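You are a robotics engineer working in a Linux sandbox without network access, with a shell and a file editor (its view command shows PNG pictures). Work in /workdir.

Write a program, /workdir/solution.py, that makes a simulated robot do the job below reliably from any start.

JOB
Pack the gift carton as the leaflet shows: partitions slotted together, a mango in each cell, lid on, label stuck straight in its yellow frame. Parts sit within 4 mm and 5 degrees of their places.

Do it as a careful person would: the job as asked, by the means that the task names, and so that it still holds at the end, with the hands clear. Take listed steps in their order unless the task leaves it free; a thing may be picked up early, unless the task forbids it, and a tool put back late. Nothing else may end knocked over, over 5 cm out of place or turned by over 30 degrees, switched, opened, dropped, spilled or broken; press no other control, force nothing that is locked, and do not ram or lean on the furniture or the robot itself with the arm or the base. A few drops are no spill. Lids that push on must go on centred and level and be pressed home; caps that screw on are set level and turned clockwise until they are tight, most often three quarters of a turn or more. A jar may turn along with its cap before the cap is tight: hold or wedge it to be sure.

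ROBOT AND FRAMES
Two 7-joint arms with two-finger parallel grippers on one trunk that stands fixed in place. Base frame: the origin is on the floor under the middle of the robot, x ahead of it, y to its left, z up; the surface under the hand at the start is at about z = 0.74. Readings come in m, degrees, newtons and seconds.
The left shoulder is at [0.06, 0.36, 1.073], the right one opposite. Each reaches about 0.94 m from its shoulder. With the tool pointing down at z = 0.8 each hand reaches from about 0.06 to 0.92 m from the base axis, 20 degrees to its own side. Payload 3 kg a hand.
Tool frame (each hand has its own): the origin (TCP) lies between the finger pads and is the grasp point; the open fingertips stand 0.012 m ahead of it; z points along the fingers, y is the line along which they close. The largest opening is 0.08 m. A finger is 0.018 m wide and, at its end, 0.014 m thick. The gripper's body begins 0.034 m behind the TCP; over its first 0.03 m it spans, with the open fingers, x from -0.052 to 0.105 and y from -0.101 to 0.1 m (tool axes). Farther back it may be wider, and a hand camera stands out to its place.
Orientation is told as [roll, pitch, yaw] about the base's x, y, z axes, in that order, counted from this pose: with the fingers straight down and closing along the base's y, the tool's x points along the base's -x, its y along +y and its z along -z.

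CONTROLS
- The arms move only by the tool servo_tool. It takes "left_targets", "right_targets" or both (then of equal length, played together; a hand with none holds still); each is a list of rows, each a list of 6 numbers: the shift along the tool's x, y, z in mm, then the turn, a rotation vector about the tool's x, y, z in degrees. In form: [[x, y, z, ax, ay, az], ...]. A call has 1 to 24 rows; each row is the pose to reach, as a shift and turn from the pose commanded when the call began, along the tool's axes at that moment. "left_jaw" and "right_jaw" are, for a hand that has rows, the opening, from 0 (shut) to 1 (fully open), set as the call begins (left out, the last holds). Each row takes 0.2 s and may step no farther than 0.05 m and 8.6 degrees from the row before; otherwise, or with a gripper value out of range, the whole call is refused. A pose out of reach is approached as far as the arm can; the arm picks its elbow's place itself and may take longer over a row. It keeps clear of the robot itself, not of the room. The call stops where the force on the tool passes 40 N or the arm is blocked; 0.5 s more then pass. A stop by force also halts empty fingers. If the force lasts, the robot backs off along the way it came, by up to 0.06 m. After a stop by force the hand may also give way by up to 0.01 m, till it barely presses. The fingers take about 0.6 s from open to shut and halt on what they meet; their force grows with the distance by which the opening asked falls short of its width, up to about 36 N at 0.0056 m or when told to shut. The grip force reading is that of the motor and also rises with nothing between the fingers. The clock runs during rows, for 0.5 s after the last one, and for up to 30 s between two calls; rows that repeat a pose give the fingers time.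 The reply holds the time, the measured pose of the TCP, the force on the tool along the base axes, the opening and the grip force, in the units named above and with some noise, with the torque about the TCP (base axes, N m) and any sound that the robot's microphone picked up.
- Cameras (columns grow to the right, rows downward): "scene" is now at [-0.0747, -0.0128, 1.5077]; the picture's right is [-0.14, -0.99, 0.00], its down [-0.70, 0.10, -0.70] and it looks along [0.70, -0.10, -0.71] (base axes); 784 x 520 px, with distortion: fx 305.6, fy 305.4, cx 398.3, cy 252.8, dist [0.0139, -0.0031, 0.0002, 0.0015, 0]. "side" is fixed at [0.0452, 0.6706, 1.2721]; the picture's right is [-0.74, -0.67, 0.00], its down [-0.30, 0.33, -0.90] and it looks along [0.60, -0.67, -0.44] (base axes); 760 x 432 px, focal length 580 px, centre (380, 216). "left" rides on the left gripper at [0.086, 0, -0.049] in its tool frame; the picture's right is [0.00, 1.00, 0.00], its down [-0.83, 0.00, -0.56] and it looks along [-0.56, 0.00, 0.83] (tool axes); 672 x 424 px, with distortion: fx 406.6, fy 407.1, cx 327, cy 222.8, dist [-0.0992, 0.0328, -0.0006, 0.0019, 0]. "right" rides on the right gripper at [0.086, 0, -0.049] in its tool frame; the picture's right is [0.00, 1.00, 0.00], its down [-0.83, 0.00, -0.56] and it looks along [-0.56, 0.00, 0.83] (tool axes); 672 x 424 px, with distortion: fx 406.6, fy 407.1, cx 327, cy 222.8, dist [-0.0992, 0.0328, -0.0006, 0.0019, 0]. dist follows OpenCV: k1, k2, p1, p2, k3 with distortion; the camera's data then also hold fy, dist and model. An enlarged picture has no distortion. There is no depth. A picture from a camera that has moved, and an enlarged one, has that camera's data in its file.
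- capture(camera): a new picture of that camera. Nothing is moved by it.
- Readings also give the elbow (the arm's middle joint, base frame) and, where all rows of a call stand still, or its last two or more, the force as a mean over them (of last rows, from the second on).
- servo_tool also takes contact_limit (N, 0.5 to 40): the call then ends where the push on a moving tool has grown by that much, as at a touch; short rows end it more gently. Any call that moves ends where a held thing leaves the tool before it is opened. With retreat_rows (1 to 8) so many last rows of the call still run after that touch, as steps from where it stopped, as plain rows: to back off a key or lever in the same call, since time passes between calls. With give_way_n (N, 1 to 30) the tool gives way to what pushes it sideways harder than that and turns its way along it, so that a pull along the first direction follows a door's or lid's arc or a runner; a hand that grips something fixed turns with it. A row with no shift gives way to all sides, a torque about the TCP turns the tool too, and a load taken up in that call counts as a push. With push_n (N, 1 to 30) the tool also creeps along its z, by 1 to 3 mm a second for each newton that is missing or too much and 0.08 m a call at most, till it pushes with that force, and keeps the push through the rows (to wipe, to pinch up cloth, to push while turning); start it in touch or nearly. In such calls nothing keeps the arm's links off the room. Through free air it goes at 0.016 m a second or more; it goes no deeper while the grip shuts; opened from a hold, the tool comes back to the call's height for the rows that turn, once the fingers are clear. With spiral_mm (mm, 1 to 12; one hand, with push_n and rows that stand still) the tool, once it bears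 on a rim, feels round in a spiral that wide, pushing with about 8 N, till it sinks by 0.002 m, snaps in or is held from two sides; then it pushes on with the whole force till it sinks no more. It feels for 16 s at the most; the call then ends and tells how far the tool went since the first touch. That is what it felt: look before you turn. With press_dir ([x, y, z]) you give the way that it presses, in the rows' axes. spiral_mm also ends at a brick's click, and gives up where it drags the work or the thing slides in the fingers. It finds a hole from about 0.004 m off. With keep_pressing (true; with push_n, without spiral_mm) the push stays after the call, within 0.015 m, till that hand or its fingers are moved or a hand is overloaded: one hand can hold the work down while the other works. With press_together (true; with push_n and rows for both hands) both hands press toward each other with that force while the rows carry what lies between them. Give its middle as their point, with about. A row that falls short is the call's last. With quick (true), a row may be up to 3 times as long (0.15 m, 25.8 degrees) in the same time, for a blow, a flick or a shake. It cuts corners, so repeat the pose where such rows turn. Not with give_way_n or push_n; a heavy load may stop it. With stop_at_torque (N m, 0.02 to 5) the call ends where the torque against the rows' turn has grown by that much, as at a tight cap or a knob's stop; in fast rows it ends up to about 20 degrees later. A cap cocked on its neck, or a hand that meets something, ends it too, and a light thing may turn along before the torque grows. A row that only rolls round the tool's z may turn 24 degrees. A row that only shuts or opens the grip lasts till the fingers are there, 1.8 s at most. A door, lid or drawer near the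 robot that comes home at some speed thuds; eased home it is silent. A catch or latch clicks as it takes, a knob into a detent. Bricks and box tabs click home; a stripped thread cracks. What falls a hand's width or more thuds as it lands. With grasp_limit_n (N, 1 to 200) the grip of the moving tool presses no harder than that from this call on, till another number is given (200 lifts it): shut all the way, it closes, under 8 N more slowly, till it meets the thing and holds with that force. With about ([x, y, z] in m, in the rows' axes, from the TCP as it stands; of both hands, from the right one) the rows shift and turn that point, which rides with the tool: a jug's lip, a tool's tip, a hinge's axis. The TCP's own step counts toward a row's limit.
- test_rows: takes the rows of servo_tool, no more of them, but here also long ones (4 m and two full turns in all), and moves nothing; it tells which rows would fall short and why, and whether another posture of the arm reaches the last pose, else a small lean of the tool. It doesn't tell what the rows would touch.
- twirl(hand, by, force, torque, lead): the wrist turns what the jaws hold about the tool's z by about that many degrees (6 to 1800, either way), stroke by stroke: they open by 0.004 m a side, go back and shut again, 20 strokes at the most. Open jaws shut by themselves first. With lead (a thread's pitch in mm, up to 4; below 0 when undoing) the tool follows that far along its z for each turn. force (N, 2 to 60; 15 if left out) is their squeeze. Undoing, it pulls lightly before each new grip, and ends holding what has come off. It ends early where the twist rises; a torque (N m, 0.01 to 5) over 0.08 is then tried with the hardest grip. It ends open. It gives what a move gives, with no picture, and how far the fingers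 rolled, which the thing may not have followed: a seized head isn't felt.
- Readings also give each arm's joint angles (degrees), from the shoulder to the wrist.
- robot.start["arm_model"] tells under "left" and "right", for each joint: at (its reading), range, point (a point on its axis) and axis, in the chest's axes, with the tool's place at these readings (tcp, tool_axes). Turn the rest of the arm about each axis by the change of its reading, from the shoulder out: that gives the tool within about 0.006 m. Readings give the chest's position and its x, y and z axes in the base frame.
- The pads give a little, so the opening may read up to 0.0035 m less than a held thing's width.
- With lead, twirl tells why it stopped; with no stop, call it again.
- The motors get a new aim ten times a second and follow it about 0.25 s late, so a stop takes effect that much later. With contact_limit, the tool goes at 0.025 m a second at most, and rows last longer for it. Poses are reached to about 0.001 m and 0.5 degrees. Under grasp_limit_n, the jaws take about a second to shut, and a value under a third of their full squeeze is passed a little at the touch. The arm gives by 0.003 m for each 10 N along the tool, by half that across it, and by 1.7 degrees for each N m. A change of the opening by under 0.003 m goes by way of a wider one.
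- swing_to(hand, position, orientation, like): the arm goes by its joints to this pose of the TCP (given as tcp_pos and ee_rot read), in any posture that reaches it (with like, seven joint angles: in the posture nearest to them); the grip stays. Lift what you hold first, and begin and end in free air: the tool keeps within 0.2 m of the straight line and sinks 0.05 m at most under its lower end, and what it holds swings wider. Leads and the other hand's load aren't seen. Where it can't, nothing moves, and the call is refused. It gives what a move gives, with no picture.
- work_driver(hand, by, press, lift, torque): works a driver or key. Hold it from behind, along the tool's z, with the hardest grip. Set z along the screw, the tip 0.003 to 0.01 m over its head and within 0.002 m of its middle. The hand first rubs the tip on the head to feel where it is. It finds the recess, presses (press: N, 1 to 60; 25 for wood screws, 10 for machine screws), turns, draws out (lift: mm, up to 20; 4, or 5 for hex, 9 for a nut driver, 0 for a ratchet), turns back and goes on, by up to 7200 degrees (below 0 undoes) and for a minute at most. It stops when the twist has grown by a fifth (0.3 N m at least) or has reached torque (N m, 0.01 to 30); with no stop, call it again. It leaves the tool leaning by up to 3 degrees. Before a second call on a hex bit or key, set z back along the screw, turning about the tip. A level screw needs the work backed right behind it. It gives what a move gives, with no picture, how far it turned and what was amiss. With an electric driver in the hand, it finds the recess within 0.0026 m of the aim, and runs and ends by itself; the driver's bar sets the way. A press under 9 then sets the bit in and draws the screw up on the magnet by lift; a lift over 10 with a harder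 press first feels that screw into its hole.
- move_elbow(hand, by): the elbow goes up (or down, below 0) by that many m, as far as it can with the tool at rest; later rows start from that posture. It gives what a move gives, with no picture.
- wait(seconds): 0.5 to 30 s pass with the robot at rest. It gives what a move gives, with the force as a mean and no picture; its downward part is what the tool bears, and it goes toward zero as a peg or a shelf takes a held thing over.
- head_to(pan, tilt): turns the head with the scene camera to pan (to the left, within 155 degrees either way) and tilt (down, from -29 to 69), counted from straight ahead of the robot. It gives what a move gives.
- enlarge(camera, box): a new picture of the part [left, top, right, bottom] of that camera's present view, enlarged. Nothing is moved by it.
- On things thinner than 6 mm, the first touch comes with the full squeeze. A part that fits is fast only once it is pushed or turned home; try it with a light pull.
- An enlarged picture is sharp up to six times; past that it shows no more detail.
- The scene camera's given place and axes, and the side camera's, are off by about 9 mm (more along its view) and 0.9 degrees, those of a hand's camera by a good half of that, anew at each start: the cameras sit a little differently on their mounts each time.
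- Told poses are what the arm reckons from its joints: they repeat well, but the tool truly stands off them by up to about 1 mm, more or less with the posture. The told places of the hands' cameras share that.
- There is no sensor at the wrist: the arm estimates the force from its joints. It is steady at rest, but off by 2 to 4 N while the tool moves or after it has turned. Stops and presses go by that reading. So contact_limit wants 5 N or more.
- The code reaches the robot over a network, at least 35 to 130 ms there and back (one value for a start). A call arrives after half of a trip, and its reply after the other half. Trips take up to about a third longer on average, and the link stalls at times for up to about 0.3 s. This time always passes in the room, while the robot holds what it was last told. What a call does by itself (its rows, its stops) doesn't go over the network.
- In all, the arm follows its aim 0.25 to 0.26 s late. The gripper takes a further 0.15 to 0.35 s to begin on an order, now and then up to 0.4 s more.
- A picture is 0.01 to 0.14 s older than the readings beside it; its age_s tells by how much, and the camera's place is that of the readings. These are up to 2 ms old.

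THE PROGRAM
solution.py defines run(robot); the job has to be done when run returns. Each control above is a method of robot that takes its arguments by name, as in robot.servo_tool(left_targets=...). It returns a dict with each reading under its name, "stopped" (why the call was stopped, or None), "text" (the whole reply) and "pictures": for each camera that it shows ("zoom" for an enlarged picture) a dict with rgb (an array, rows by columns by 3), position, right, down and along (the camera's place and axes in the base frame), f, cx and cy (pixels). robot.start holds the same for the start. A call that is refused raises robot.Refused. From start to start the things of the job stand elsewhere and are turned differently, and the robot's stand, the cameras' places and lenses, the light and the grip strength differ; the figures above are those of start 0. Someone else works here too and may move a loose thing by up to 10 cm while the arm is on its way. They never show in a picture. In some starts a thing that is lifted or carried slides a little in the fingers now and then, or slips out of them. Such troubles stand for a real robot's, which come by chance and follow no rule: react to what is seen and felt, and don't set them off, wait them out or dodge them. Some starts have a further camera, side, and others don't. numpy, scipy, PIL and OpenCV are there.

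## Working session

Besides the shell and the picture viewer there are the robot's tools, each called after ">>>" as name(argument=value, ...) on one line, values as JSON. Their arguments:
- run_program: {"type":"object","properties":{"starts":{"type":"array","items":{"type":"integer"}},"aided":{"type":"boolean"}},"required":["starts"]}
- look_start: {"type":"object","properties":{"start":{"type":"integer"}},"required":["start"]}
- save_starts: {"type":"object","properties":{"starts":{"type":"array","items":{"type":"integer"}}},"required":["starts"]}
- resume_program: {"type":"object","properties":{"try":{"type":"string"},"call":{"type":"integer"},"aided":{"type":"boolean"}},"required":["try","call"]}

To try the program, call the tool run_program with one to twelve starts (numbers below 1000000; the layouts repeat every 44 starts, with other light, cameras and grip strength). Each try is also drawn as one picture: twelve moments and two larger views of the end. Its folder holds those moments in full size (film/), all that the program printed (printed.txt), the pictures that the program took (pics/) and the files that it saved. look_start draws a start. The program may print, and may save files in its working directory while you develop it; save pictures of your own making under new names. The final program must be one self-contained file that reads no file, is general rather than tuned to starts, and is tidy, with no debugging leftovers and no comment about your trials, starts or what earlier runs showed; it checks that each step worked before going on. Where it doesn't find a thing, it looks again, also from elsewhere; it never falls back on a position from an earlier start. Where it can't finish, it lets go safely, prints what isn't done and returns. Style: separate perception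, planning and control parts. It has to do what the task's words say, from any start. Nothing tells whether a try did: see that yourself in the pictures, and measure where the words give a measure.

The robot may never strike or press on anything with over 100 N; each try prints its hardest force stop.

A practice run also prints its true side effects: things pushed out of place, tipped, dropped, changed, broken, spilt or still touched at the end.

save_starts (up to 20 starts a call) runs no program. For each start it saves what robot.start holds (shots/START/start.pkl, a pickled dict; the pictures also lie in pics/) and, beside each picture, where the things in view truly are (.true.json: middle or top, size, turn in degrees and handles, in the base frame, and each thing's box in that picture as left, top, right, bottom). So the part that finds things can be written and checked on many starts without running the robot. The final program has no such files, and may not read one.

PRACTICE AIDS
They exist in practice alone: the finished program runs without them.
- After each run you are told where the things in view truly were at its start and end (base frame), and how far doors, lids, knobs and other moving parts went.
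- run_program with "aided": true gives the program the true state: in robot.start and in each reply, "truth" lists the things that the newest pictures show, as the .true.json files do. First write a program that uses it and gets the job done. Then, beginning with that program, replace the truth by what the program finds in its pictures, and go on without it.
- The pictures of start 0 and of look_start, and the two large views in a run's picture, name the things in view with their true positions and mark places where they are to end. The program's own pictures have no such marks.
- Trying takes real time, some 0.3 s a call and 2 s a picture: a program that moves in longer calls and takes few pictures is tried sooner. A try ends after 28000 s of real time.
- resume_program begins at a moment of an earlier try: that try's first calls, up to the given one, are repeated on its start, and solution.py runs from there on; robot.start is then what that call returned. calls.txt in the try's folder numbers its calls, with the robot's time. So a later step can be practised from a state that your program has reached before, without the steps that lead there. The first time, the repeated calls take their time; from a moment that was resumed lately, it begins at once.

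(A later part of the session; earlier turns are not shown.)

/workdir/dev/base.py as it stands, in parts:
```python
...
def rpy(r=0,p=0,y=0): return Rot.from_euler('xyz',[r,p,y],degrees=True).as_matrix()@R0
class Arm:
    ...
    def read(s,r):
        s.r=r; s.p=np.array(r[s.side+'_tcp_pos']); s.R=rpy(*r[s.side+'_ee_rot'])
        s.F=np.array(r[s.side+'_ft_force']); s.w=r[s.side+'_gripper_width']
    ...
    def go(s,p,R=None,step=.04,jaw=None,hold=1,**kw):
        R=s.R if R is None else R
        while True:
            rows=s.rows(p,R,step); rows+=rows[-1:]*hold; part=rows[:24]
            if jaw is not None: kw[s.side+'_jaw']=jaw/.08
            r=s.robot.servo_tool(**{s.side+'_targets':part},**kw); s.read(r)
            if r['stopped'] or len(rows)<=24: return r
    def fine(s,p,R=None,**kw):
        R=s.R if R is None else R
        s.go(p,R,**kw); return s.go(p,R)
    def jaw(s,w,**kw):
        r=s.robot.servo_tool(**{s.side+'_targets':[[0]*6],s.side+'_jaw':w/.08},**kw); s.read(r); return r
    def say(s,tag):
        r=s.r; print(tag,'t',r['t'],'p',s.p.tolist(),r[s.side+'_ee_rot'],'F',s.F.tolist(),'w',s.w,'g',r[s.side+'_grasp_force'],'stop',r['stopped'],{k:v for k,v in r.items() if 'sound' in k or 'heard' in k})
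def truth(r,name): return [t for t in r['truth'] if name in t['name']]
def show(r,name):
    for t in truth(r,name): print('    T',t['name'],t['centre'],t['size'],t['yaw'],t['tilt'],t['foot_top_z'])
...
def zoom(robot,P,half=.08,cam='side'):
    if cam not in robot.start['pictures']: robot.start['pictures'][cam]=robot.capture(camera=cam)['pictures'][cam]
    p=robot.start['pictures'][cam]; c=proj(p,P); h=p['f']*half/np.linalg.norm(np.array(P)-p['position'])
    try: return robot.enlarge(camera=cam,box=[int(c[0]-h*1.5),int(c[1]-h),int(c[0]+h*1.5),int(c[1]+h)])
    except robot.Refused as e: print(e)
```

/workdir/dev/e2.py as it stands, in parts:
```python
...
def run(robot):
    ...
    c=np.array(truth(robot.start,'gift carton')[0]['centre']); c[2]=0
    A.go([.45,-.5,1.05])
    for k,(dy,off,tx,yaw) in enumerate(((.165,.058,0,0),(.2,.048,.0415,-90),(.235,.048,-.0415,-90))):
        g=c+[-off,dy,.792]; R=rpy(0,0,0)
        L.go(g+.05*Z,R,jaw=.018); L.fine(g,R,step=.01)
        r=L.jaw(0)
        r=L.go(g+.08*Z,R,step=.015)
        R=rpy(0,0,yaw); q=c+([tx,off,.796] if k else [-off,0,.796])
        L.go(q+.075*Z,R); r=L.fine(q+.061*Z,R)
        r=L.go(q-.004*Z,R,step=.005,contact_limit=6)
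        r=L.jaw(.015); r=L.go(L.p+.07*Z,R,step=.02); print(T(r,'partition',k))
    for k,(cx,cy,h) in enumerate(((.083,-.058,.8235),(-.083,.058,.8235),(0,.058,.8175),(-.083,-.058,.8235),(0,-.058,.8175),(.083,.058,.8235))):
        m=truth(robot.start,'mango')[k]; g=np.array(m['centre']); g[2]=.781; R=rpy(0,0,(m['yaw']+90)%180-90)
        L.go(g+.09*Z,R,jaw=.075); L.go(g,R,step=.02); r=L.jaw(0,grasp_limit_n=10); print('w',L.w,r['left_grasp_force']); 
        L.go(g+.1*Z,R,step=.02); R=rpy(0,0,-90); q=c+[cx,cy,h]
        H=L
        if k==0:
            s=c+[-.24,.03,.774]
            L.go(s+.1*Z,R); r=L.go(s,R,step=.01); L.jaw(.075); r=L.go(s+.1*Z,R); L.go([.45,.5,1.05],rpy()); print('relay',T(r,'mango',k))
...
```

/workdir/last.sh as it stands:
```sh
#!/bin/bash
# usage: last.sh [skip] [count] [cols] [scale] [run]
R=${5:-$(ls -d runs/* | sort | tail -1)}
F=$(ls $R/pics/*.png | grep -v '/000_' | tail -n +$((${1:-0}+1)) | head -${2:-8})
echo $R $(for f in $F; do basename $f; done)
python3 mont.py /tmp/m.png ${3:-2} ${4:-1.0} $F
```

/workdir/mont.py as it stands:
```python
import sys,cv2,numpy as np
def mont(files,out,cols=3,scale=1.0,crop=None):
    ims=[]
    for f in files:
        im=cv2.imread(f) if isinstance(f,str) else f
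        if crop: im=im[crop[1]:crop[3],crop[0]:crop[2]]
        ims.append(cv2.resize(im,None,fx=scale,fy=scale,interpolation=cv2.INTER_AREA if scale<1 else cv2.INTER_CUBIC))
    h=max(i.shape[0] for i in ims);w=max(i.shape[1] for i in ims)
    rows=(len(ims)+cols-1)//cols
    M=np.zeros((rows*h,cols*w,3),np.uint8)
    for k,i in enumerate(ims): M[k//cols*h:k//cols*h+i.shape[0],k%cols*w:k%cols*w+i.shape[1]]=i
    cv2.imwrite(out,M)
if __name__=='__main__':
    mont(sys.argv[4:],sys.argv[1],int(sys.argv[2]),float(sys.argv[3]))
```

View /workdir/runs/014_start13/film.png

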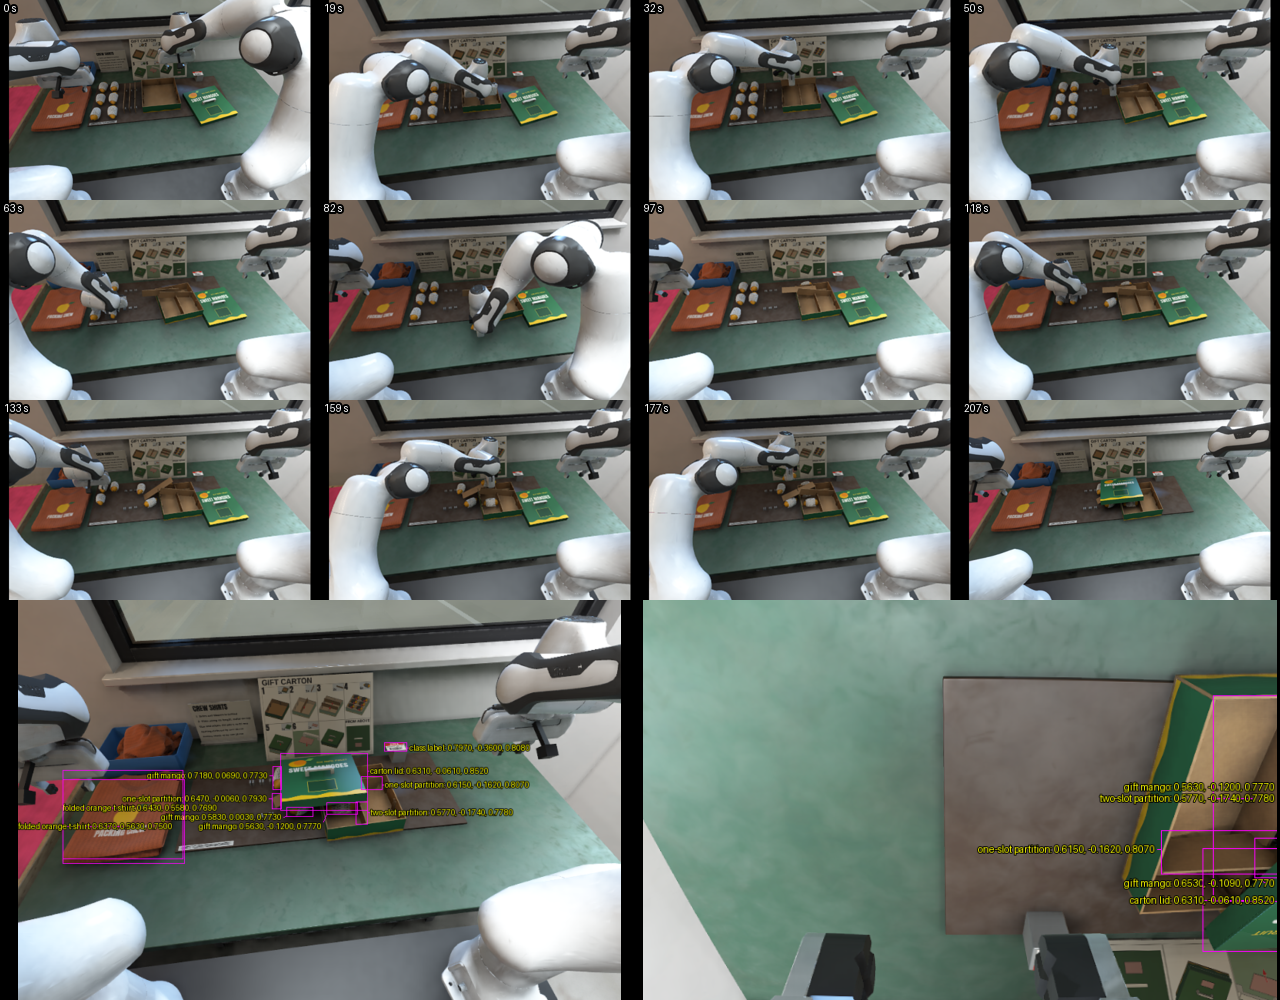

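```bash
cd /workdir; ls runs/014_start13 runs/014_start13/film; head -c 1500 runs/014_start13/calls.txt; diff <(head -8 runs/013_start13/printed.txt) <(head -8 runs/014_start13/printed.txt)
```

```text
runs/014_start13:
calls.txt
film
film.png
pics
printed.txt
solution.py

runs/014_start13/film:
00_0s.png
01_19s.png
02_32s.png
03_50s.png
04_63s.png
05_82s.png
06_97s.png
07_118s.png
08_133s.png
09_159s.png
10_177s.png
11_207s.png
1 2.9 s servo_tool
2 5.4 s servo_tool
3 7.4 s servo_tool
4 8.3 s servo_tool
5 9.4 s servo_tool
6 11.4 s servo_tool
7 13.3 s servo_tool
8 14.2 s servo_tool
9 15.2 s servo_tool
10 18.7 s servo_tool
11 19.9 s servo_tool
12 21.4 s servo_tool
13 23.3 s servo_tool
14 25.3 s servo_tool
15 26.2 s servo_tool
16 27.4 s servo_tool
17 29.3 s servo_tool
18 32.4 s servo_tool
19 33.4 s servo_tool
20 34.3 s servo_tool
21 35.4 s servo_tool
22 36.5 s servo_tool
23 38.1 s servo_tool
24 41.2 s servo_tool
25 43.1 s servo_tool
26 44.1 s servo_tool
27 45.2 s servo_tool
28 47.2 s servo_tool
29 50.4 s servo_tool
30 51.4 s servo_tool
31 52.3 s servo_tool
32 53.4 s servo_tool
33 54.5 s servo_tool
34 56.0 s servo_tool
35 59.2 s servo_tool
36 60.9 s servo_tool
37 63.0 s servo_tool
38 64.8 s servo_tool
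39 67.9 s servo_tool
40 70.8 s servo_tool
41 72.0 s servo_tool
42 73.3 s servo_tool
43 76.9 s servo_tool
44 80.2 s servo_tool
45 82.2 s servo_tool
46 84.5 s servo_tool
47 86.4 s servo_tool
48 89.1 s servo_tool
49 91.1 s servo_tool
50 92.0 s servo_tool
51 93.6 s servo_tool
52 97.1 s servo_tool
53 99.2 s servo_tool
54 100.9 s servo_tool
55 103.5 s servo_tool
56 105.2 s servo_tool
57 108.1 s servo_tool
58 110.1 s servo_tool
59 111.2 s servo_tool
60 112.9 s servo_tool
61 115.8 s servo_tool
62 117.6 s servo_tool
63 120.5 s servo_tool
64 122.3 s servo_tool
65 125.4 s servo_tool
66 127.5 s servo_tool
67 128.4 s servo_tool
68 130.0 s servo_tool
69 133.1 s servo_tool
70 134.9 s servo_tool
71 137.0 s servo_tool
72 131,8c1,8
< [[0.646, -0.06, 0.778], [0.244, 0.003, 0.052], 0.0, 0, [0.752, 0.804]]
< [[0.688, -0.059, 0.778], [0.229, 0.003, 0.052], -90.0, 0, [0.752, 0.804]]
< [[0.604, -0.059, 0.778], [0.229, 0.003, 0.052], -90.0, 0, [0.752, 0.804]]
< w 0.0525
< [ 0.5618 -0.0023  0.8234] 0.0489 [[0.563, -0.001, 0.815], [0.098, 0.055, 0.052], -90.0, 15, [0.782, 0.848]]
<     [[0.563, 0.0, 0.777], [0.098, 0.055, 0.052], -90.0, 16, [0.743, 0.81]]
< w 0.0514
< [ 0.6451 -0.0017  0.8171] 0.0487 [[0.646, -0.001, 0.806], [0.098, 0.055, 0.052], 90.0, 15, [0.773, 0.84]]
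---
> [[0.645, -0.06, 0.778], [0.244, 0.003, 0.052], 0.0, 0, [0.752, 0.804]]
> [[0.687, -0.057, 0.807], [0.229, 0.003, 0.052], -90.0, 15, [0.752, 0.862]]
> [[0.604, -0.06, 0.835], [0.229, 0.003, 0.052], -89.0, 3, [0.803, 0.867]]
> w 0.0542 6.9
> relay [[0.405, -0.03, 0.765], [0.098, 0.055, 0.052], -90.0, 19, [0.73, 0.8]]
> w 0.0533 7.0
> [ 0.7283 -0.1177  0.8233] 0.0529 [[0.728, -0.119, 0.818], [0.098, 0.055, 0.052], -89.0, 21, [0.776, 0.86]]
>     [[0.734, -0.111, 0.772], [0.098, 0.055, 0.052], -88.0, 7, [0.741, 0.804]]
```

```bash
cd /workdir; cat >> dev/base.py <<'E'
Z=np.array([0,0,1.])
def T(r,name,k=0): 
    t=truth(r,name)
    return list(t[k].values())[1:] if len(t)>k else None
def rot(axis,deg): return Rot.from_rotvec(np.array(axis,float)*deg,degrees=True).as_matrix()
def path(s,poses,hold=1,jaw=None,**kw):
    rows=[[*(s.R.T@(np.array(p)-s.p)*1000).tolist(),*Rot.from_matrix(s.R.T@R).as_rotvec(degrees=True).tolist()] for p,R in poses]
    if jaw is not None: kw[s.side+'_jaw']=jaw/.08
    r=s.robot.servo_tool(**{s.side+'_targets':rows+rows[-1:]*hold},**kw); s.read(r); return r
Arm.path=path
E
python3 - <<'E'
s=open('/workdir/dev/e2.py').read()
a=s.index("        L.go(q+.075*Z,R)"); b=s.index("        r=L.jaw(.015)")
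s=s[:a]+'''        u=R[:,0]; half=.1145 if k else .122; W=c+([tx,0,.81] if k else [0,0,.81])+u*(half+.001)
        def pose(du,dz,a):
            Q=R@rot([0,1,0],-a); return W+u*du/1000+Z*dz/1000-Q@[half-off,0,.044],Q
        L.go(*pose(-5,30,2.5)); r=L.go(*pose(-5,8,2.5)); print(L.p-pose(-5,8,2.5)[0]); r=L.go(*pose(-5,8,2.5)); print(L.p-pose(-5,8,2.5)[0],T(r,'partition',k))
        r=L.path([pose(-5,0,2.5),pose(-5,-5,2.5),pose(-2,-5,2.5),pose(1,-5,2.5)]); print(L.p-pose(1,-5,2.5)[0],T(r,'partition',k),T(r,'gift carton',1))
        r=L.path([pose(.7,-5,1.2),pose(.5,-5,0),pose(0,-9,0)]); print(L.p-pose(0,-9,0)[0],T(r,'partition',k))
        r=L.go(*pose(0,-62,0),step=.005,contact_limit=6); L.say('in')
'''+s[b:]
s=s[s.index('def run'):]
open('/workdir/dev/e2.py','w').write(s)
E
cat dev/base.py dev/e2.py > solution.py
```

```text
(no output)
```

>>> run_program(starts=[13], aided=true)

```text
start 13: the program ran to its end; ended at 217 s after 117 calls; force stops 0; side effects: none; picture: runs/015_start13/film.png
truly, at the start (base frame, m): two-slot partition middle [0.645, 0.105, 0.774], turned 0.0 degrees; one-slot partition middle [0.645, 0.14, 0.774], turned 0.0 degrees; one-slot partition middle [0.645, 0.175, 0.774], turned 0.0 degrees; gift mango middle [0.535, 0.245, 0.773], turned 2.0 degrees; gift mango middle [0.536, 0.344, 0.773], turned 175.0 degrees; gift mango middle [0.65, 0.252, 0.772], turned -4.0 degrees; gift mango middle [0.653, 0.335, 0.773], turned 1.0 degrees; gift mango middle [0.771, 0.255, 0.773], turned -178.0 degrees; gift mango middle [0.77, 0.336, 0.773], turned -4.0 degrees; carton lid middle [0.533, -0.363, 0.774], turned -78.0 degrees; class label middle [0.797, -0.36, 0.808], turned -90.0 degrees; gift carton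 middle [0.645, -0.06, 0.779], turned -90.0 degrees; gift carton board middle [0.645, -0.06, 0.774], turned -90.0 degrees; gift carton leaflet middle [0.943, -0.087, 0.873], turned -91.0 degrees; folded orange t-shirt middle [0.643, 0.558, 0.769], turned -89.0 degrees; folded orange t-shirt middle [0.637, 0.563, 0.75], turned -91.0 degrees
truly, at the end (base frame, m): two-slot partition middle [0.646, -0.057, 0.778], turned 0.0 degrees; one-slot partition middle [0.688, -0.057, 0.778], turned -90.0 degrees; one-slot partition middle [0.604, -0.057, 0.778], turned -90.0 degrees; gift mango middle [0.727, -0.118, 0.777], turned -90.0 degrees; gift mango middle [0.556, -0.004, 0.776], turned 90.0 degrees; gift mango middle [0.646, -0.001, 0.776], turned -90.0 degrees; gift mango middle [0.563, -0.115, 0.777], turned -90.0 degrees; gift mango middle [0.645, -0.117, 0.777], turned 89.0 degrees; gift mango middle [0.735, 0.005, 0.776], turned -86.0 degrees; carton lid middle [0.538, -0.362, 0.774], turned -78.0 degrees; class label middle [0.797, -0.36, 0.808], turned -90.0 degrees; folded orange t-shirt middle [0.643, 0.558, 0.769], turned -89.0 degrees; folded orange t-shirt middle [0.637, 0.563, 0.75], turned -91.0 degrees
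04] [[0.604, -0.057, 0.827], [0.229, 0.003, 0.052], -90.0, 0, [0.8, 0.853]]
in t 65.3 p [0.603, -0.0105, 0.7961] [-0.1, 0.2, -89.9] F [0.9, -0.7, 1.8] w 0.0025 g 32.0 stop stopped in row 12 (left hand): the force on the tool changed by as much as was asked; the commanded pose now lies on the row's line, as far along as the tool got {}
[[0.604, -0.057, 0.778], [0.229, 0.003, 0.052], -90.0, 0, [0.752, 0.804]]
w 0.0544 8.2
relay [[0.405, -0.03, 0.765], [0.098, 0.055, 0.052], -90.0, 16, [0.731, 0.798]]
w 0.0536 7.7
[ 0.7271 -0.1179  0.823 ] 0.0531 [[0.727, -0.117, 0.814], [0.098, 0.055, 0.052], -90.0, 16, [0.781, 0.847]]
    [[0.727, -0.118, 0.777], [0.098, 0.055, 0.052], -90.0, 16, [0.743, 0.81]]
w 0.0542 8.2
[ 0.5624 -0.0016  0.823 ] 0.0529 [[0.563, -0.002, 0.814], [0.098, 0.055, 0.052], 90.0, 16, [0.78, 0.847]]
    [[0.556, -0.004, 0.776], [0.098, 0.055, 0.052], 90.0, 7, [0.745, 0.808]]
w 0.0523 7.9
[ 0.6454 -0.0017  0.8173] 0.0519 [[0.646, -0.002, 0.807], [0.098, 0.055, 0.052], -90.0, 11, [0.772, 0.841]]
    [[0.646, -0.001, 0.776], [0.098, 0.055, 0.052], -90.0, 7, [0.745, 0.808]]
w 0.0544 8.0
[ 0.562  -0.1176  0.823 ] 0.0533 [[0.563, -0.115, 0.814], [0.098, 0.055, 0.052], -90.0, 16, [0.781, 0.848]]
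    [[0.563, -0.115, 0.777], [0.098, 0.055, 0.052], -90.0, 16, [0.743, 0.81]]
w 0.054 6.7
[ 0.6451 -0.1181  0.8173] 0.0529 [[0.646, -0.117, 0.808], [0.098, 0.055, 0.052], 88.0, 17, [0.774, 0.842]]
    [[0.645, -0.117, 0.777], [0.098, 0.055, 0.052], 89.0, 16, [0.743, 0.81]]
w 0.0546 7.4
[ 0.7275 -0.0016  0.8243] 0.0536 [[0.728, 0.002, 0.816], [0.098, 0.055, 0.052], -87.0, 18, [0.781, 0.85]]
    [[0.735, 0.005, 0.776], [0.098, 0.055, 0.052], -86.0, 7, [0.745, 0.808]]
lid t 202.0 p [0.5332, -0.3632, 0.7954] [0.2, 0.0, 102.0] F [5.0, -4.3, 1.4] w 0.0137 g 31.3 stop None {}
    T carton lid [0.538, -0.362, 0.774] [0.246, 0.261, 0.053] -78.0 0 [0.748, 0.801]
    T carton lid [0.538, -0.362, 0.774] [0.246, 0.261, 0.053] -78.0 0 [0.748, 0.801]
    T gift carton [0.646, -0.057, 0.779] [0.237, 0.252, 0.062] -90.0 0 [0.748, 0.81]
    T gift carton board [0.645, -0.06, 0.774] [0.9, 0.36, 0.068] -90.0 0 [0.74, 0.808]
    T gift carton leaflet [0.943, -0.087, 0.873] [0.42, 0.193, 0.265] -91.0 0 [0.74, 1.005]
in t 210.5 p [0.6453, -0.0598, 0.8267] [0.0, 0.1, 89.7] F [2.0, 0.3, -0.6] w 0.0 g 22.6 stop None {}
    T carton lid [0.538, -0.362, 0.774] [0.246, 0.261, 0.053] -78.0 0 [0.748, 0.801]
    T carton lid [0.538, -0.362, 0.774] [0.246, 0.261, 0.053] -78.0 0 [0.748, 0.801]
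```

```bash
cd /workdir; head -22 runs/015_start13/printed.txt | cut -c1-220; tail -16 runs/015_start13/calls.txt | tr '\n' ';'; ./last.sh 0 4 2 0.8
```

```text
[0.00058017 0.0002     0.00025024]
[ 0.00018017 -0.0002      0.00015024] [[0.648, -0.06, 0.85], [0.244, 0.003, 0.052], 0.0, 3, [0.818, 0.882]]
[-0.00061983  0.         -0.00074976] [[0.642, -0.06, 0.836], [0.244, 0.003, 0.052], 0.0, 2, [0.805, 0.867]] [[0.645, -0.06, 0.774], [0.9, 0.36, 0.068], -90.0, 0, [0.74, 0.808]]
[ 0.0005 -0.0003  0.0009] [[0.645, -0.06, 0.828], [0.244, 0.003, 0.052], 0.0, 0, [0.802, 0.854]]
in t 20.7 p [0.5855, -0.0597, 0.7958] [-0.2, -0.1, 0.0] F [-1.0, -1.0, 1.2] w 0.0025 g 32.3 stop stopped in row 12 (left hand): the force on the tool changed by as much as was asked; the commanded pose now lies on the ro
[[0.644, -0.06, 0.778], [0.244, 0.003, 0.052], 0.0, 0, [0.752, 0.804]]
[-0.0002     -0.00108255 -0.00015881]
[ 1.00000000e-04  2.17453691e-04 -2.58811009e-04] [[0.687, -0.061, 0.849], [0.229, 0.003, 0.052], -90.0, 2, [0.818, 0.879]]
[-2.00000000e-04 -8.25463089e-05  5.41188991e-04] [[0.687, -0.055, 0.836], [0.229, 0.003, 0.052], -90.0, 2, [0.805, 0.867]] [[0.645, -0.06, 0.774], [0.9, 0.36, 0.068], -90.0, 0, [0.74, 0.808]]
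[ 0.0004  0.0008 -0.0001] [[0.688, -0.056, 0.827], [0.229, 0.003, 0.052], -90.0, 1, [0.8, 0.854]]
in t 42.8 p [0.6875, -0.0114, 0.796] [0.2, -0.1, -90.2] F [1.1, 1.0, 1.7] w 0.0025 g 31.7 stop stopped in row 12 (left hand): the force on the tool changed by as much as was asked; the commanded pose now lies on the row'
[[0.688, -0.058, 0.778], [0.229, 0.003, 0.052], -90.0, 0, [0.752, 0.804]]
[-4.00000000e-04  3.17453691e-04  4.11889906e-05]
[ 0.0006     -0.00048255  0.00024119] [[0.605, -0.062, 0.849], [0.229, 0.003, 0.052], -90.0, 3, [0.818, 0.881]]
[ 0.0002     -0.00028255  0.00024119] [[0.605, -0.055, 0.836], [0.229, 0.003, 0.052], -90.0, 3, [0.805, 0.868]] [[0.645, -0.06, 0.774], [0.9, 0.36, 0.068], -90.0, 0, [0.74, 0.808]]
[-3.e-04  5.e-04  1.e-04] [[0.604, -0.057, 0.827], [0.229, 0.003, 0.052], -90.0, 0, [0.8, 0.853]]
in t 65.3 p [0.603, -0.0105, 0.7961] [-0.1, 0.2, -89.9] F [0.9, -0.7, 1.8] w 0.0025 g 32.0 stop stopped in row 12 (left hand): the force on the tool changed by as much as was asked; the commanded pose now lies on the row
[[0.604, -0.057, 0.778], [0.229, 0.003, 0.052], -90.0, 0, [0.752, 0.804]]
w 0.0544 8.2
relay [[0.405, -0.03, 0.765], [0.098, 0.055, 0.052], -90.0, 16, [0.731, 0.798]]
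w 0.0536 7.7
[ 0.7271 -0.1179  0.823 ] 0.0531 [[0.727, -0.117, 0.814], [0.098, 0.055, 0.052], -90.0, 16, [0.781, 0.847]]
102 199.9 s servo_tool;103 200.9 s servo_tool;104 202.0 s servo_tool;105 202.0 s capture;106 203.8 s servo_tool;107 203.8 s capture;108 204.8 s servo_tool;109 207.3 s servo_tool;110 208.2 s servo_tool;111 208.3 s capture;112 208.3 s enlarge;113 210.5 s servo_tool;114 211.6 s servo_tool;115 213.2 s servo_tool;116 213.2 s enlarge;117 216.5 s servo_tool;runs/015_start13 129_right.png 133_right.png 135_right.png 140_right.png
```

View /tmp/m.png

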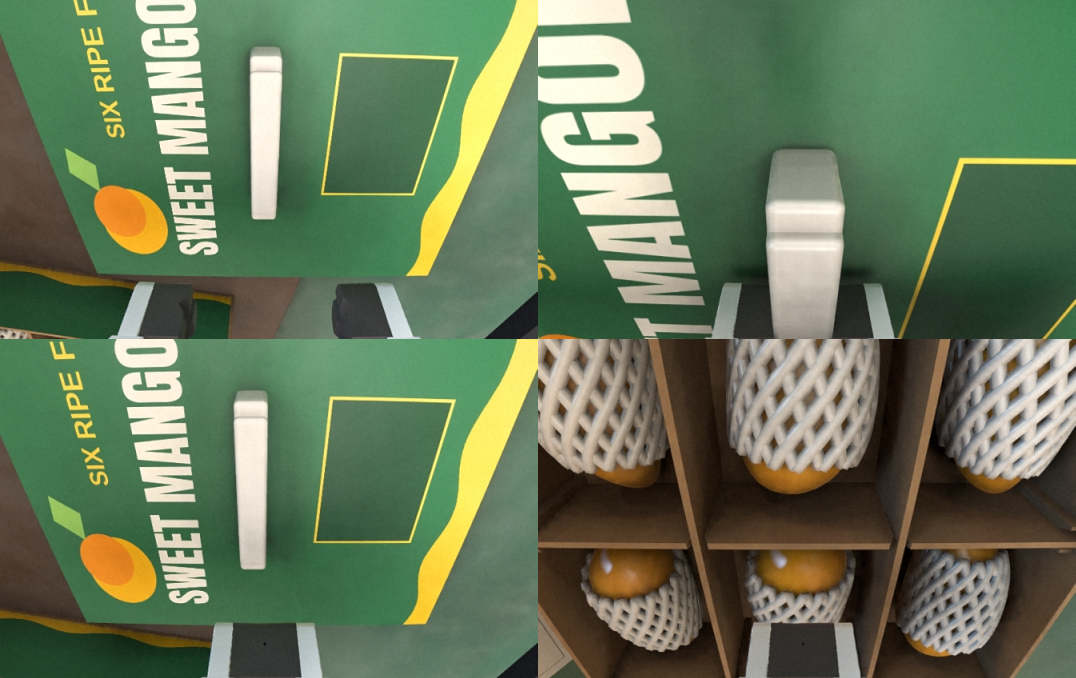

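```bash
cd /workdir; cat > dev/e3.py <<'E'
def run(robot):
    L=Arm(robot,'left'); A=Arm(robot,'right')
    r=robot.capture(camera='scene')
    c=np.array([t for t in r['truth'] if t['name']=='gift carton'][0]['centre']); c[2]=0
    for k in range(3):
        lid=truth(r,'lid')[0]; R=rpy(0,0,lid['yaw']+180); g=np.array(lid['centre']); g[2]=.793
        A.go(g+.05*Z,R,jaw=.04); A.fine(g,R,step=.02); r=A.jaw(0,grasp_limit_n=200); A.say('lid')
        r=A.go(g+.02*Z,R,step=.005); A.say('up'); show(r,'lid')
        r=A.go(g+.09*Z,R,step=.02); A.say('up'); show(r,'lid')
        if A.w>.005: break
    R=rpy(0,0,90); A.go(c+.885*Z,R); r=A.fine(c+.859*Z,R); show(r,'lid'); show(r,'gift carton'); robot.capture(camera='right'); zoom(robot,c+.8*Z,.15)
    r=A.go(c+.824*Z,R,step=.005,contact_limit=8); A.say('in'); show(r,'lid'); r=A.jaw(.04); r=A.go(c+.95*Z,R); show(r,'lid'); zoom(robot,c+.8*Z,.15)
    A.go([.45,-.5,1.05],rpy())
E
cat dev/base.py dev/e3.py > solution.py
```

```text
(no output)
```

>>> resume_program(try="015_start13", call=100, aided=true)

```text
start 13: the program ran to its end; ended at 227 s after 24 calls; force stops 0; side effects: none; picture: runs/016_start13/film.png
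truly, at the start (base frame, m): two-slot partition middle [0.645, 0.105, 0.774], turned 0.0 degrees; one-slot partition middle [0.645, 0.14, 0.774], turned 0.0 degrees; one-slot partition middle [0.645, 0.175, 0.774], turned 0.0 degrees; gift mango middle [0.535, 0.245, 0.773], turned 2.0 degrees; gift mango middle [0.536, 0.344, 0.773], turned 175.0 degrees; gift mango middle [0.65, 0.252, 0.772], turned -4.0 degrees; gift mango middle [0.653, 0.335, 0.773], turned 1.0 degrees; gift mango middle [0.771, 0.255, 0.773], turned -178.0 degrees; gift mango middle [0.77, 0.336, 0.773], turned -4.0 degrees; carton lid middle [0.533, -0.363, 0.774], turned -78.0 degrees; class label middle [0.797, -0.36, 0.808], turned -90.0 degrees; gift carton middle [0.645, -0.06, 0.779], turned -90.0 degrees; gift carton board middle [0.645, -0.06, 0.774], turned -90.0 degrees; gift carton leaflet middle [0.943, -0.087, 0.873], turned -91.0 degrees; folded orange t-shirt middle [0.643, 0.558, 0.769], turned -89.0 degrees; folded orange t-shirt middle [0.637, 0.563, 0.75], turned -91.0 degrees
truly, at the end (base frame, m): two-slot partition middle [0.646, -0.057, 0.778], turned 0.0 degrees; one-slot partition middle [0.688, -0.057, 0.778], turned -90.0 degrees; one-slot partition middle [0.604, -0.057, 0.778], turned -90.0 degrees; gift mango middle [0.727, -0.117, 0.777], turned -90.0 degrees; gift mango middle [0.556, -0.004, 0.776], turned 90.0 degrees; gift mango middle [0.646, -0.001, 0.776], turned -90.0 degrees; gift mango middle [0.563, -0.115, 0.777], turned -90.0 degrees; gift mango middle [0.645, -0.117, 0.777], turned 89.0 degrees; gift mango middle [0.735, 0.005, 0.776], turned -86.0 degrees; carton lid middle [0.647, -0.056, 0.81], turned -90.0 degrees; class label middle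 [0.797, -0.36, 0.808], turned -90.0 degrees; folded orange t-shirt middle [0.643, 0.558, 0.769], turned -89.0 degrees; folded orange t-shirt middle [0.637, 0.563, 0.75], turned -91.0 degrees
lid t 202.8 p [0.533, -0.3625, 0.7927] [-0.2, 0.1, 102.1] F [4.2, -4.3, 1.9] w 0.0134 g 31.8 stop None {}
up t 204.5 p [0.5327, -0.3626, 0.8131] [-0.2, 0.1, 102.1] F [5.3, -3.8, -0.4] w 0.0134 g 31.8 stop None {}
    T carton lid [0.533, -0.363, 0.795] [0.246, 0.261, 0.053] -78.0 0 [0.769, 0.822]
up t 206.1 p [0.534, -0.3636, 0.8834] [0.3, 0.0, 101.6] F [5.1, -4.3, -0.1] w 0.0 g 22.9 stop None {}
    T carton lid [0.538, -0.363, 0.774] [0.246, 0.261, 0.053] -78.0 0 [0.748, 0.801]
lid t 210.8 p [0.5379, -0.3629, 0.7931] [-0.2, -0.4, 102.1] F [3.9, -3.8, 2.7] w 0.0134 g 32.1 stop None {}
up t 212.3 p [0.5378, -0.3628, 0.8122] [-0.1, 0.1, 101.6] F [4.8, -3.7, -0.9] w 0.0134 g 32.4 stop None {}
    T carton lid [0.538, -0.363, 0.794] [0.246, 0.261, 0.053] -79.0 0 [0.766, 0.821]
up t 213.9 p [0.5389, -0.3638, 0.8834] [0.3, 0.0, 102.0] F [3.9, -3.8, 0.4] w 0.0134 g 31.9 stop None {}
    T carton lid [0.539, -0.364, 0.865] [0.246, 0.261, 0.053] -78.0 1 [0.836, 0.893]
    T carton lid [0.646, -0.058, 0.84] [0.246, 0.261, 0.053] -90.0 0 [0.812, 0.868]
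    T gift carton [0.646, -0.057, 0.779] [0.237, 0.252, 0.062] -90.0 0 [0.748, 0.81]
    T gift carton board [0.645, -0.06, 0.774] [0.9, 0.36, 0.068] -90.0 0 [0.74, 0.808]
    T gift carton leaflet [0.943, -0.087, 0.873] [0.42, 0.193, 0.265] -91.0 0 [0.74, 1.005]
in t 220.6 p [0.6465, -0.0562, 0.829] [-0.1, -0.3, 89.8] F [-1.4, -1.6, 1.6] w 0.0137 g 32.1 stop stopped in row 8 (right hand): the force on the tool changed by as much as was asked; the commanded pose now lies on the row's line, as far along as the tool got {}
    T carton lid [0.647, -0.056, 0.81] [0.246, 0.261, 0.053] -90.0 0 [0.784, 0.837]
    T carton lid [0.647, -0.056, 0.81] [0.246, 0.261, 0.053] -90.0 0 [0.784, 0.837]
```

```bash
cd /workdir; tail -3 runs/016_start13/calls.txt; cat >> dev/base.py <<'E'
def hzoom(robot,H,P,half=.05):
    pos=H.p+H.R@[.086,0,-.049]; M=np.array([[0,1,0],[-.83,0,-.56],[-.56,0,.83]])@H.R.T
    q=M@(np.array(P)-pos); c=np.array([327,222])+406*q[:2]/q[2]; h=406*half/q[2]
    try: return robot.enlarge(camera=H.side,box=[int(c[0]-h*1.5),int(c[1]-h),int(c[0]+h*1.5),int(c[1]+h)])
    except robot.Refused as e: print(e)
E
cat > dev/e4.py <<'E'
def run(robot):
    L=Arm(robot,'left'); A=Arm(robot,'right')
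    r=robot.capture(camera='scene')
    lab=np.array(truth(r,'label')[0]['centre']); c=np.array(truth(r,'lid')[0]['centre']); F=c+[-.062,0,.003]
    R=rpy(-35,0,0); t=R[:,2]; n=-R[:,1]
    def tcp(y,z,w): return lab+np.array([0,y,z])/1000-.012*t+w/2*n
    w=.040
    A.go(tcp(34,80,w),R,jaw=w); A.fine(tcp(34,-16,w),R,step=.02); 
    A.path([(tcp(28,-14,w),R),(tcp(25,-8,w),R),(tcp(23,-3,w),R),(tcp(22,-1,w),R)]); zoom(robot,lab,.05); robot.capture(camera='right')
    for w in (.03,.02,.01,0): r=A.path([(tcp(22,-1,w),R)],hold=2,jaw=w,grasp_limit_n=15)
    A.say('pinch'); zoom(robot,lab,.05); robot.capture(camera='right'); show(r,'label')
    r=A.go(A.p+[0,-.02,.05],R,step=.005); A.say('peel'); show(r,'label'); zoom(robot,lab+.03*Z,.05)
    R=rpy(-25,0,0)
    A.go(A.p+.08*Z,R); r=A.go(F+[0,0,.1],R); show(r,'label')
    L.go([.40,.15,1.0],rpy(0,-45,0),jaw=.08); L.go([.38,F[1],.88],rpy(0,-45,0))
    r=A.go(F+[0,-.005,.07],R); hzoom(robot,L,F+.03*Z); show(r,'label'); A.say('hover')
E
cat dev/base.py dev/e4.py > solution.py
```

```text
122 223.3 s servo_tool
123 223.4 s enlarge
124 226.8 s servo_tool
```

>>> resume_program(try="016_start13", call=124, aided=true)

```text
start 13: the program ran to its end; ended at 253 s after 22 calls; force stops 0; side effects: carton label is still touched; picture: runs/017_start13/film.png
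truly, at the start (base frame, m): two-slot partition middle [0.645, 0.105, 0.774], turned 0.0 degrees; one-slot partition middle [0.645, 0.14, 0.774], turned 0.0 degrees; one-slot partition middle [0.645, 0.175, 0.774], turned 0.0 degrees; gift mango middle [0.535, 0.245, 0.773], turned 2.0 degrees; gift mango middle [0.536, 0.344, 0.773], turned 175.0 degrees; gift mango middle [0.65, 0.252, 0.772], turned -4.0 degrees; gift mango middle [0.653, 0.335, 0.773], turned 1.0 degrees; gift mango middle [0.771, 0.255, 0.773], turned -178.0 degrees; gift mango middle [0.77, 0.336, 0.773], turned -4.0 degrees; carton lid middle [0.533, -0.363, 0.774], turned -78.0 degrees; class label middle [0.797, -0.36, 0.808], turned -90.0 degrees; gift carton middle [0.645, -0.06, 0.779], turned -90.0 degrees; gift carton board middle [0.645, -0.06, 0.774], turned -90.0 degrees; gift carton leaflet middle [0.943, -0.087, 0.873], turned -91.0 degrees; folded orange t-shirt middle [0.643, 0.558, 0.769], turned -89.0 degrees; folded orange t-shirt middle [0.637, 0.563, 0.75], turned -91.0 degrees
truly, at the end (base frame, m): carton lid middle [0.646, -0.056, 0.81], turned -90.0 degrees; class label middle [0.584, -0.073, 0.856], turned -90.0 degrees; gift carton middle [0.646, -0.057, 0.779], turned -90.0 degrees; gift carton board middle [0.645, -0.06, 0.774], turned -90.0 degrees; gift carton leaflet middle [0.943, -0.087, 0.873], turned -91.0 degrees
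pinch t 240.4 p [0.7968, -0.3382, 0.823] [-35.8, 0.1, -0.4] F [-6.9, -7.0, 10.5] w 0.0004 g 31.7 stop None {}
    T class label [0.797, -0.365, 0.818] [0.07, 0.044, 0.0] -90.0 0 [0.808, 0.827]
peel t 243.5 p [0.7973, -0.3529, 0.8662] [-34.3, 0.0, 0.1] F [-3.2, 3.0, -4.3] w 0.0004 g 31.8 stop None {}
    T class label [0.798, -0.369, 0.841] [0.07, 0.044, 0.0] -89.0 58 [0.811, 0.871]
    T class label [0.586, -0.067, 0.885] [0.07, 0.044, 0.0] -90.0 67 [0.852, 0.917]
    T class label [0.584, -0.073, 0.856] [0.07, 0.044, 0.0] -90.0 67 [0.824, 0.888]
hover t 252.9 p [0.5837, -0.0609, 0.8832] [-25.2, -0.1, 0.0] F [-3.2, 2.1, -2.0] w 0.0004 g 32.0 stop None {}
```

```bash
cd /workdir; ./last.sh 0 6 3 0.6; tail -2 $(ls -d runs/* | tail -1)/calls.txt
```

```text
runs/017_start13 158_scene.png 163_side.png 164_zoom.png 165_right.png 171_zoom.png 172_right.png
145 252.9 s servo_tool
146 253.0 s enlarge
```

View /tmp/m.png

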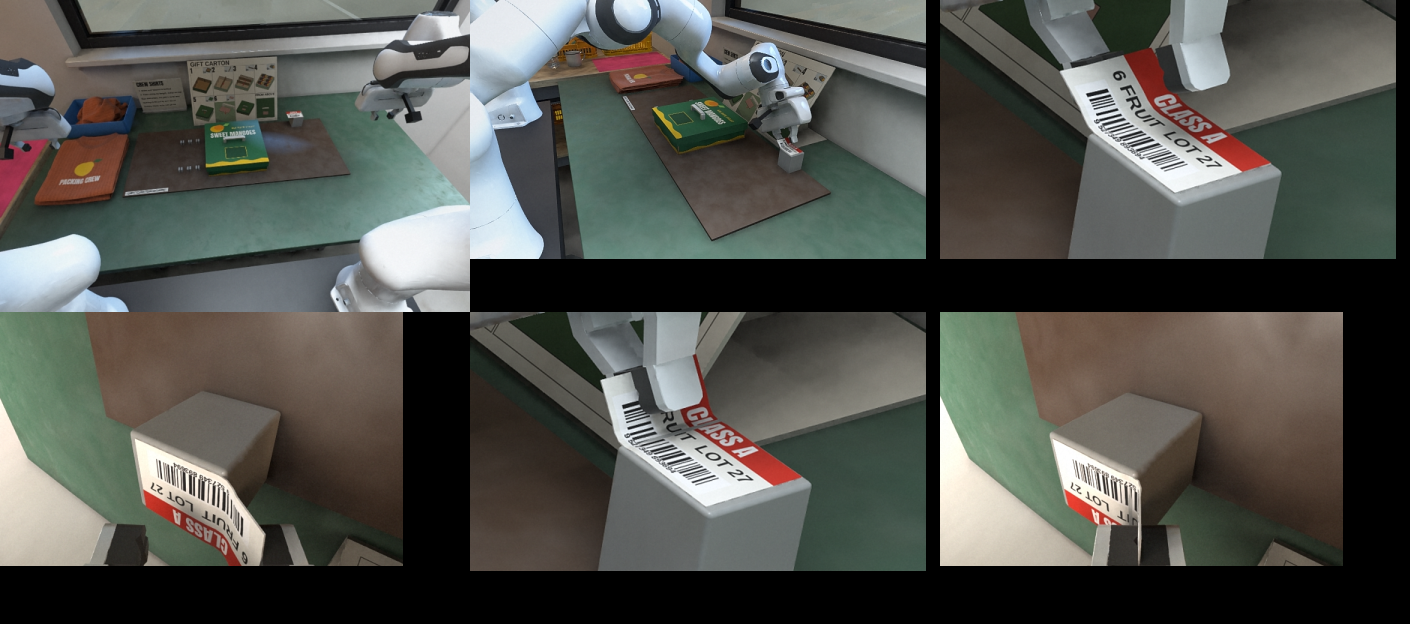

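```bash
cd /workdir; cat > dev/e5.py <<'E'
def run(robot):
    L=Arm(robot,'left'); A=Arm(robot,'right')
    F=np.array([.646-.062,-.056,.813]); free=.0527
    def look(tag):
        r=hzoom(robot,L,F+[0,.01,.012],.04); A.say(tag); print('   ',T(r,'label'),T(r,'lid'))
    E=F+[0,-.035,0]
    def tip(y,z,a,w=0):
        R=rpy(a,0,0); return E+np.array([0,y,z])/1000-.012*R[:,2]+w/2*R[:,1],R
    def arc(ang,rad,a): return tip(rad*np.cos(np.radians(ang)),rad*np.sin(np.radians(ang)),a)
    p,R=arc(67,52.7,-25); A.fine(p+.004*Z,R); look('above')
    A.path([(p,R),arc(55,52.3,-25),arc(40,51.5,-25)]); look('mid')
    A.path([arc(32,50.5,-22),arc(25,49.5,-18),tip(46,15,-12),tip(45,12,-6),tip(44,11,0)]); look('down')
    for w in (.004,.008,.012,.016,.024):
        z=max(1,11-w*1000)
        A.path([tip(44,z,0,w)],hold=2,jaw=w); look('open%g'%w)
    A.go(A.p+.03*Z,step=.005); look('up')
E
cat dev/base.py dev/e5.py > solution.py
```

```text
(no output)
```

>>> resume_program(try="017_start13", call=146, aided=true)

```text
start 13: the program ran to its end; ended at 266 s after 19 calls; force stops 0; side effects: none; picture: runs/018_start13/film.png
truly, at the start (base frame, m): two-slot partition middle [0.645, 0.105, 0.774], turned 0.0 degrees; one-slot partition middle [0.645, 0.14, 0.774], turned 0.0 degrees; one-slot partition middle [0.645, 0.175, 0.774], turned 0.0 degrees; gift mango middle [0.535, 0.245, 0.773], turned 2.0 degrees; gift mango middle [0.536, 0.344, 0.773], turned 175.0 degrees; gift mango middle [0.65, 0.252, 0.772], turned -4.0 degrees; gift mango middle [0.653, 0.335, 0.773], turned 1.0 degrees; gift mango middle [0.771, 0.255, 0.773], turned -178.0 degrees; gift mango middle [0.77, 0.336, 0.773], turned -4.0 degrees; carton lid middle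 [0.533, -0.363, 0.774], turned -78.0 degrees; class label middle [0.797, -0.36, 0.808], turned -90.0 degrees; gift carton middle [0.645, -0.06, 0.779], turned -90.0 degrees; gift carton board middle [0.645, -0.06, 0.774], turned -90.0 degrees; gift carton leaflet middle [0.943, -0.087, 0.873], turned -91.0 degrees; folded orange t-shirt middle [0.643, 0.558, 0.769], turned -89.0 degrees; folded orange t-shirt middle [0.637, 0.563, 0.75], turned -91.0 degrees
truly, at the end (base frame, m): carton lid middle [0.647, -0.056, 0.81], turned -90.0 degrees; class label middle [0.585, -0.058, 0.813], turned -90.0 degrees; gift carton middle [0.646, -0.057, 0.779], turned -90.0 degrees; gift carton board middle [0.645, -0.06, 0.774], turned -90.0 degrees; gift carton leaflet middle [0.943, -0.087, 0.873], turned -91.0 degrees
above t 254.8 p [0.5838, -0.0649, 0.8763] [-25.0, -0.2, 0.3] F [-4.9, 2.4, -1.6] w 0.0004 g 31.4 stop None {}
    [[0.585, -0.077, 0.849], [0.07, 0.044, 0.0], -89.0, 66, [0.817, 0.881]] [[0.646, -0.056, 0.81], [0.246, 0.261, 0.053], -90.0, 0, [0.784, 0.837]]
mid t 256.1 p [0.5835, -0.0464, 0.8576] [-25.0, -0.2, 0.3] F [-2.7, 2.8, -2.7] w 0.0004 g 31.4 stop None {}
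    [[0.584, -0.068, 0.838], [0.07, 0.044, 0.0], -90.0, 44, [0.813, 0.862]] [[0.646, -0.056, 0.81], [0.246, 0.261, 0.053], -90.0, 0, [0.784, 0.837]]
down t 257.9 p [0.5849, -0.0473, 0.8358] [-0.1, 0.2, -0.6] F [-5.6, 3.7, 0.2] w 0.0004 g 32.0 stop None {}
    [[0.585, -0.07, 0.827], [0.07, 0.044, 0.0], -91.0, 10, [0.813, 0.841]] [[0.647, -0.057, 0.81], [0.246, 0.261, 0.053], -90.0, 0, [0.784, 0.837]]
open0.004 t 259.1 p [0.5837, -0.0446, 0.832] [-0.2, 0.2, 0.3] F [-4.9, 3.0, -1.3] w 0.0048 g 0.1 stop None {}
    [[0.584, -0.067, 0.825], [0.07, 0.044, 0.0], -90.0, 1, [0.813, 0.837]] [[0.646, -0.055, 0.81], [0.246, 0.261, 0.053], -90.0, 0, [0.784, 0.837]]
open0.008 t 260.3 p [0.5837, -0.0426, 0.8277] [0.3, -0.3, 0.2] F [-5.1, 2.7, -1.4] w 0.0078 g 0.0 stop None {}
    [[0.584, -0.065, 0.824], [0.07, 0.044, 0.0], -90.0, 0, [0.813, 0.836]] [[0.646, -0.055, 0.81], [0.246, 0.261, 0.053], -90.0, 0, [0.784, 0.837]]
open0.012 t 261.5 p [0.5842, -0.0413, 0.8263] [-0.2, 0.2, -0.1] F [-4.5, 2.4, -0.6] w 0.0118 g 0.1 stop None {}
    [[0.584, -0.063, 0.824], [0.07, 0.044, 0.0], -90.0, 0, [0.813, 0.834]] [[0.646, -0.055, 0.81], [0.246, 0.261, 0.053], -90.0, 0, [0.784, 0.837]]
open0.016 t 262.7 p [0.5843, -0.0388, 0.8262] [0.1, -0.1, -0.1] F [-3.5, 1.4, -0.1] w 0.0158 g 0.1 stop None {}
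    [[0.584, -0.062, 0.822], [0.07, 0.044, 0.0], -90.0, 0, [0.813, 0.832]] [[0.646, -0.055, 0.81], [0.246, 0.261, 0.053], -90.0, 0, [0.784, 0.837]]
open0.024 t 263.9 p [0.5835, -0.0356, 0.8261] [0.1, -0.1, -0.1] F [-4.2, 1.7, -0.8] w 0.0239 g 0.0 stop None {}
    [[0.585, -0.058, 0.817], [0.07, 0.044, 0.0], -90.0, 0, [0.813, 0.821]] [[0.647, -0.056, 0.81], [0.246, 0.261, 0.053], -90.0, 0, [0.784, 0.837]]
up t 266.1 p [0.5837, -0.0353, 0.8551] [0.1, -0.1, -0.1] F [-4.4, 1.6, -1.7] w 0.0237 g 0.0 stop None {}
    [[0.585, -0.058, 0.813], [0.07, 0.044, 0.0], -90.0, 0, [0.813, 0.814]] [[0.647, -0.056, 0.81], [0.246, 0.261, 0.053], -90.0, 0, [0.784, 0.837]]
```

```bash
cd /workdir; ./last.sh 0 9 3 0.7
```

```text
runs/018_start13 183_zoom.png 186_zoom.png 188_zoom.png 190_zoom.png 192_zoom.png 194_zoom.png 196_zoom.png 198_zoom.png 201_zoom.png
```

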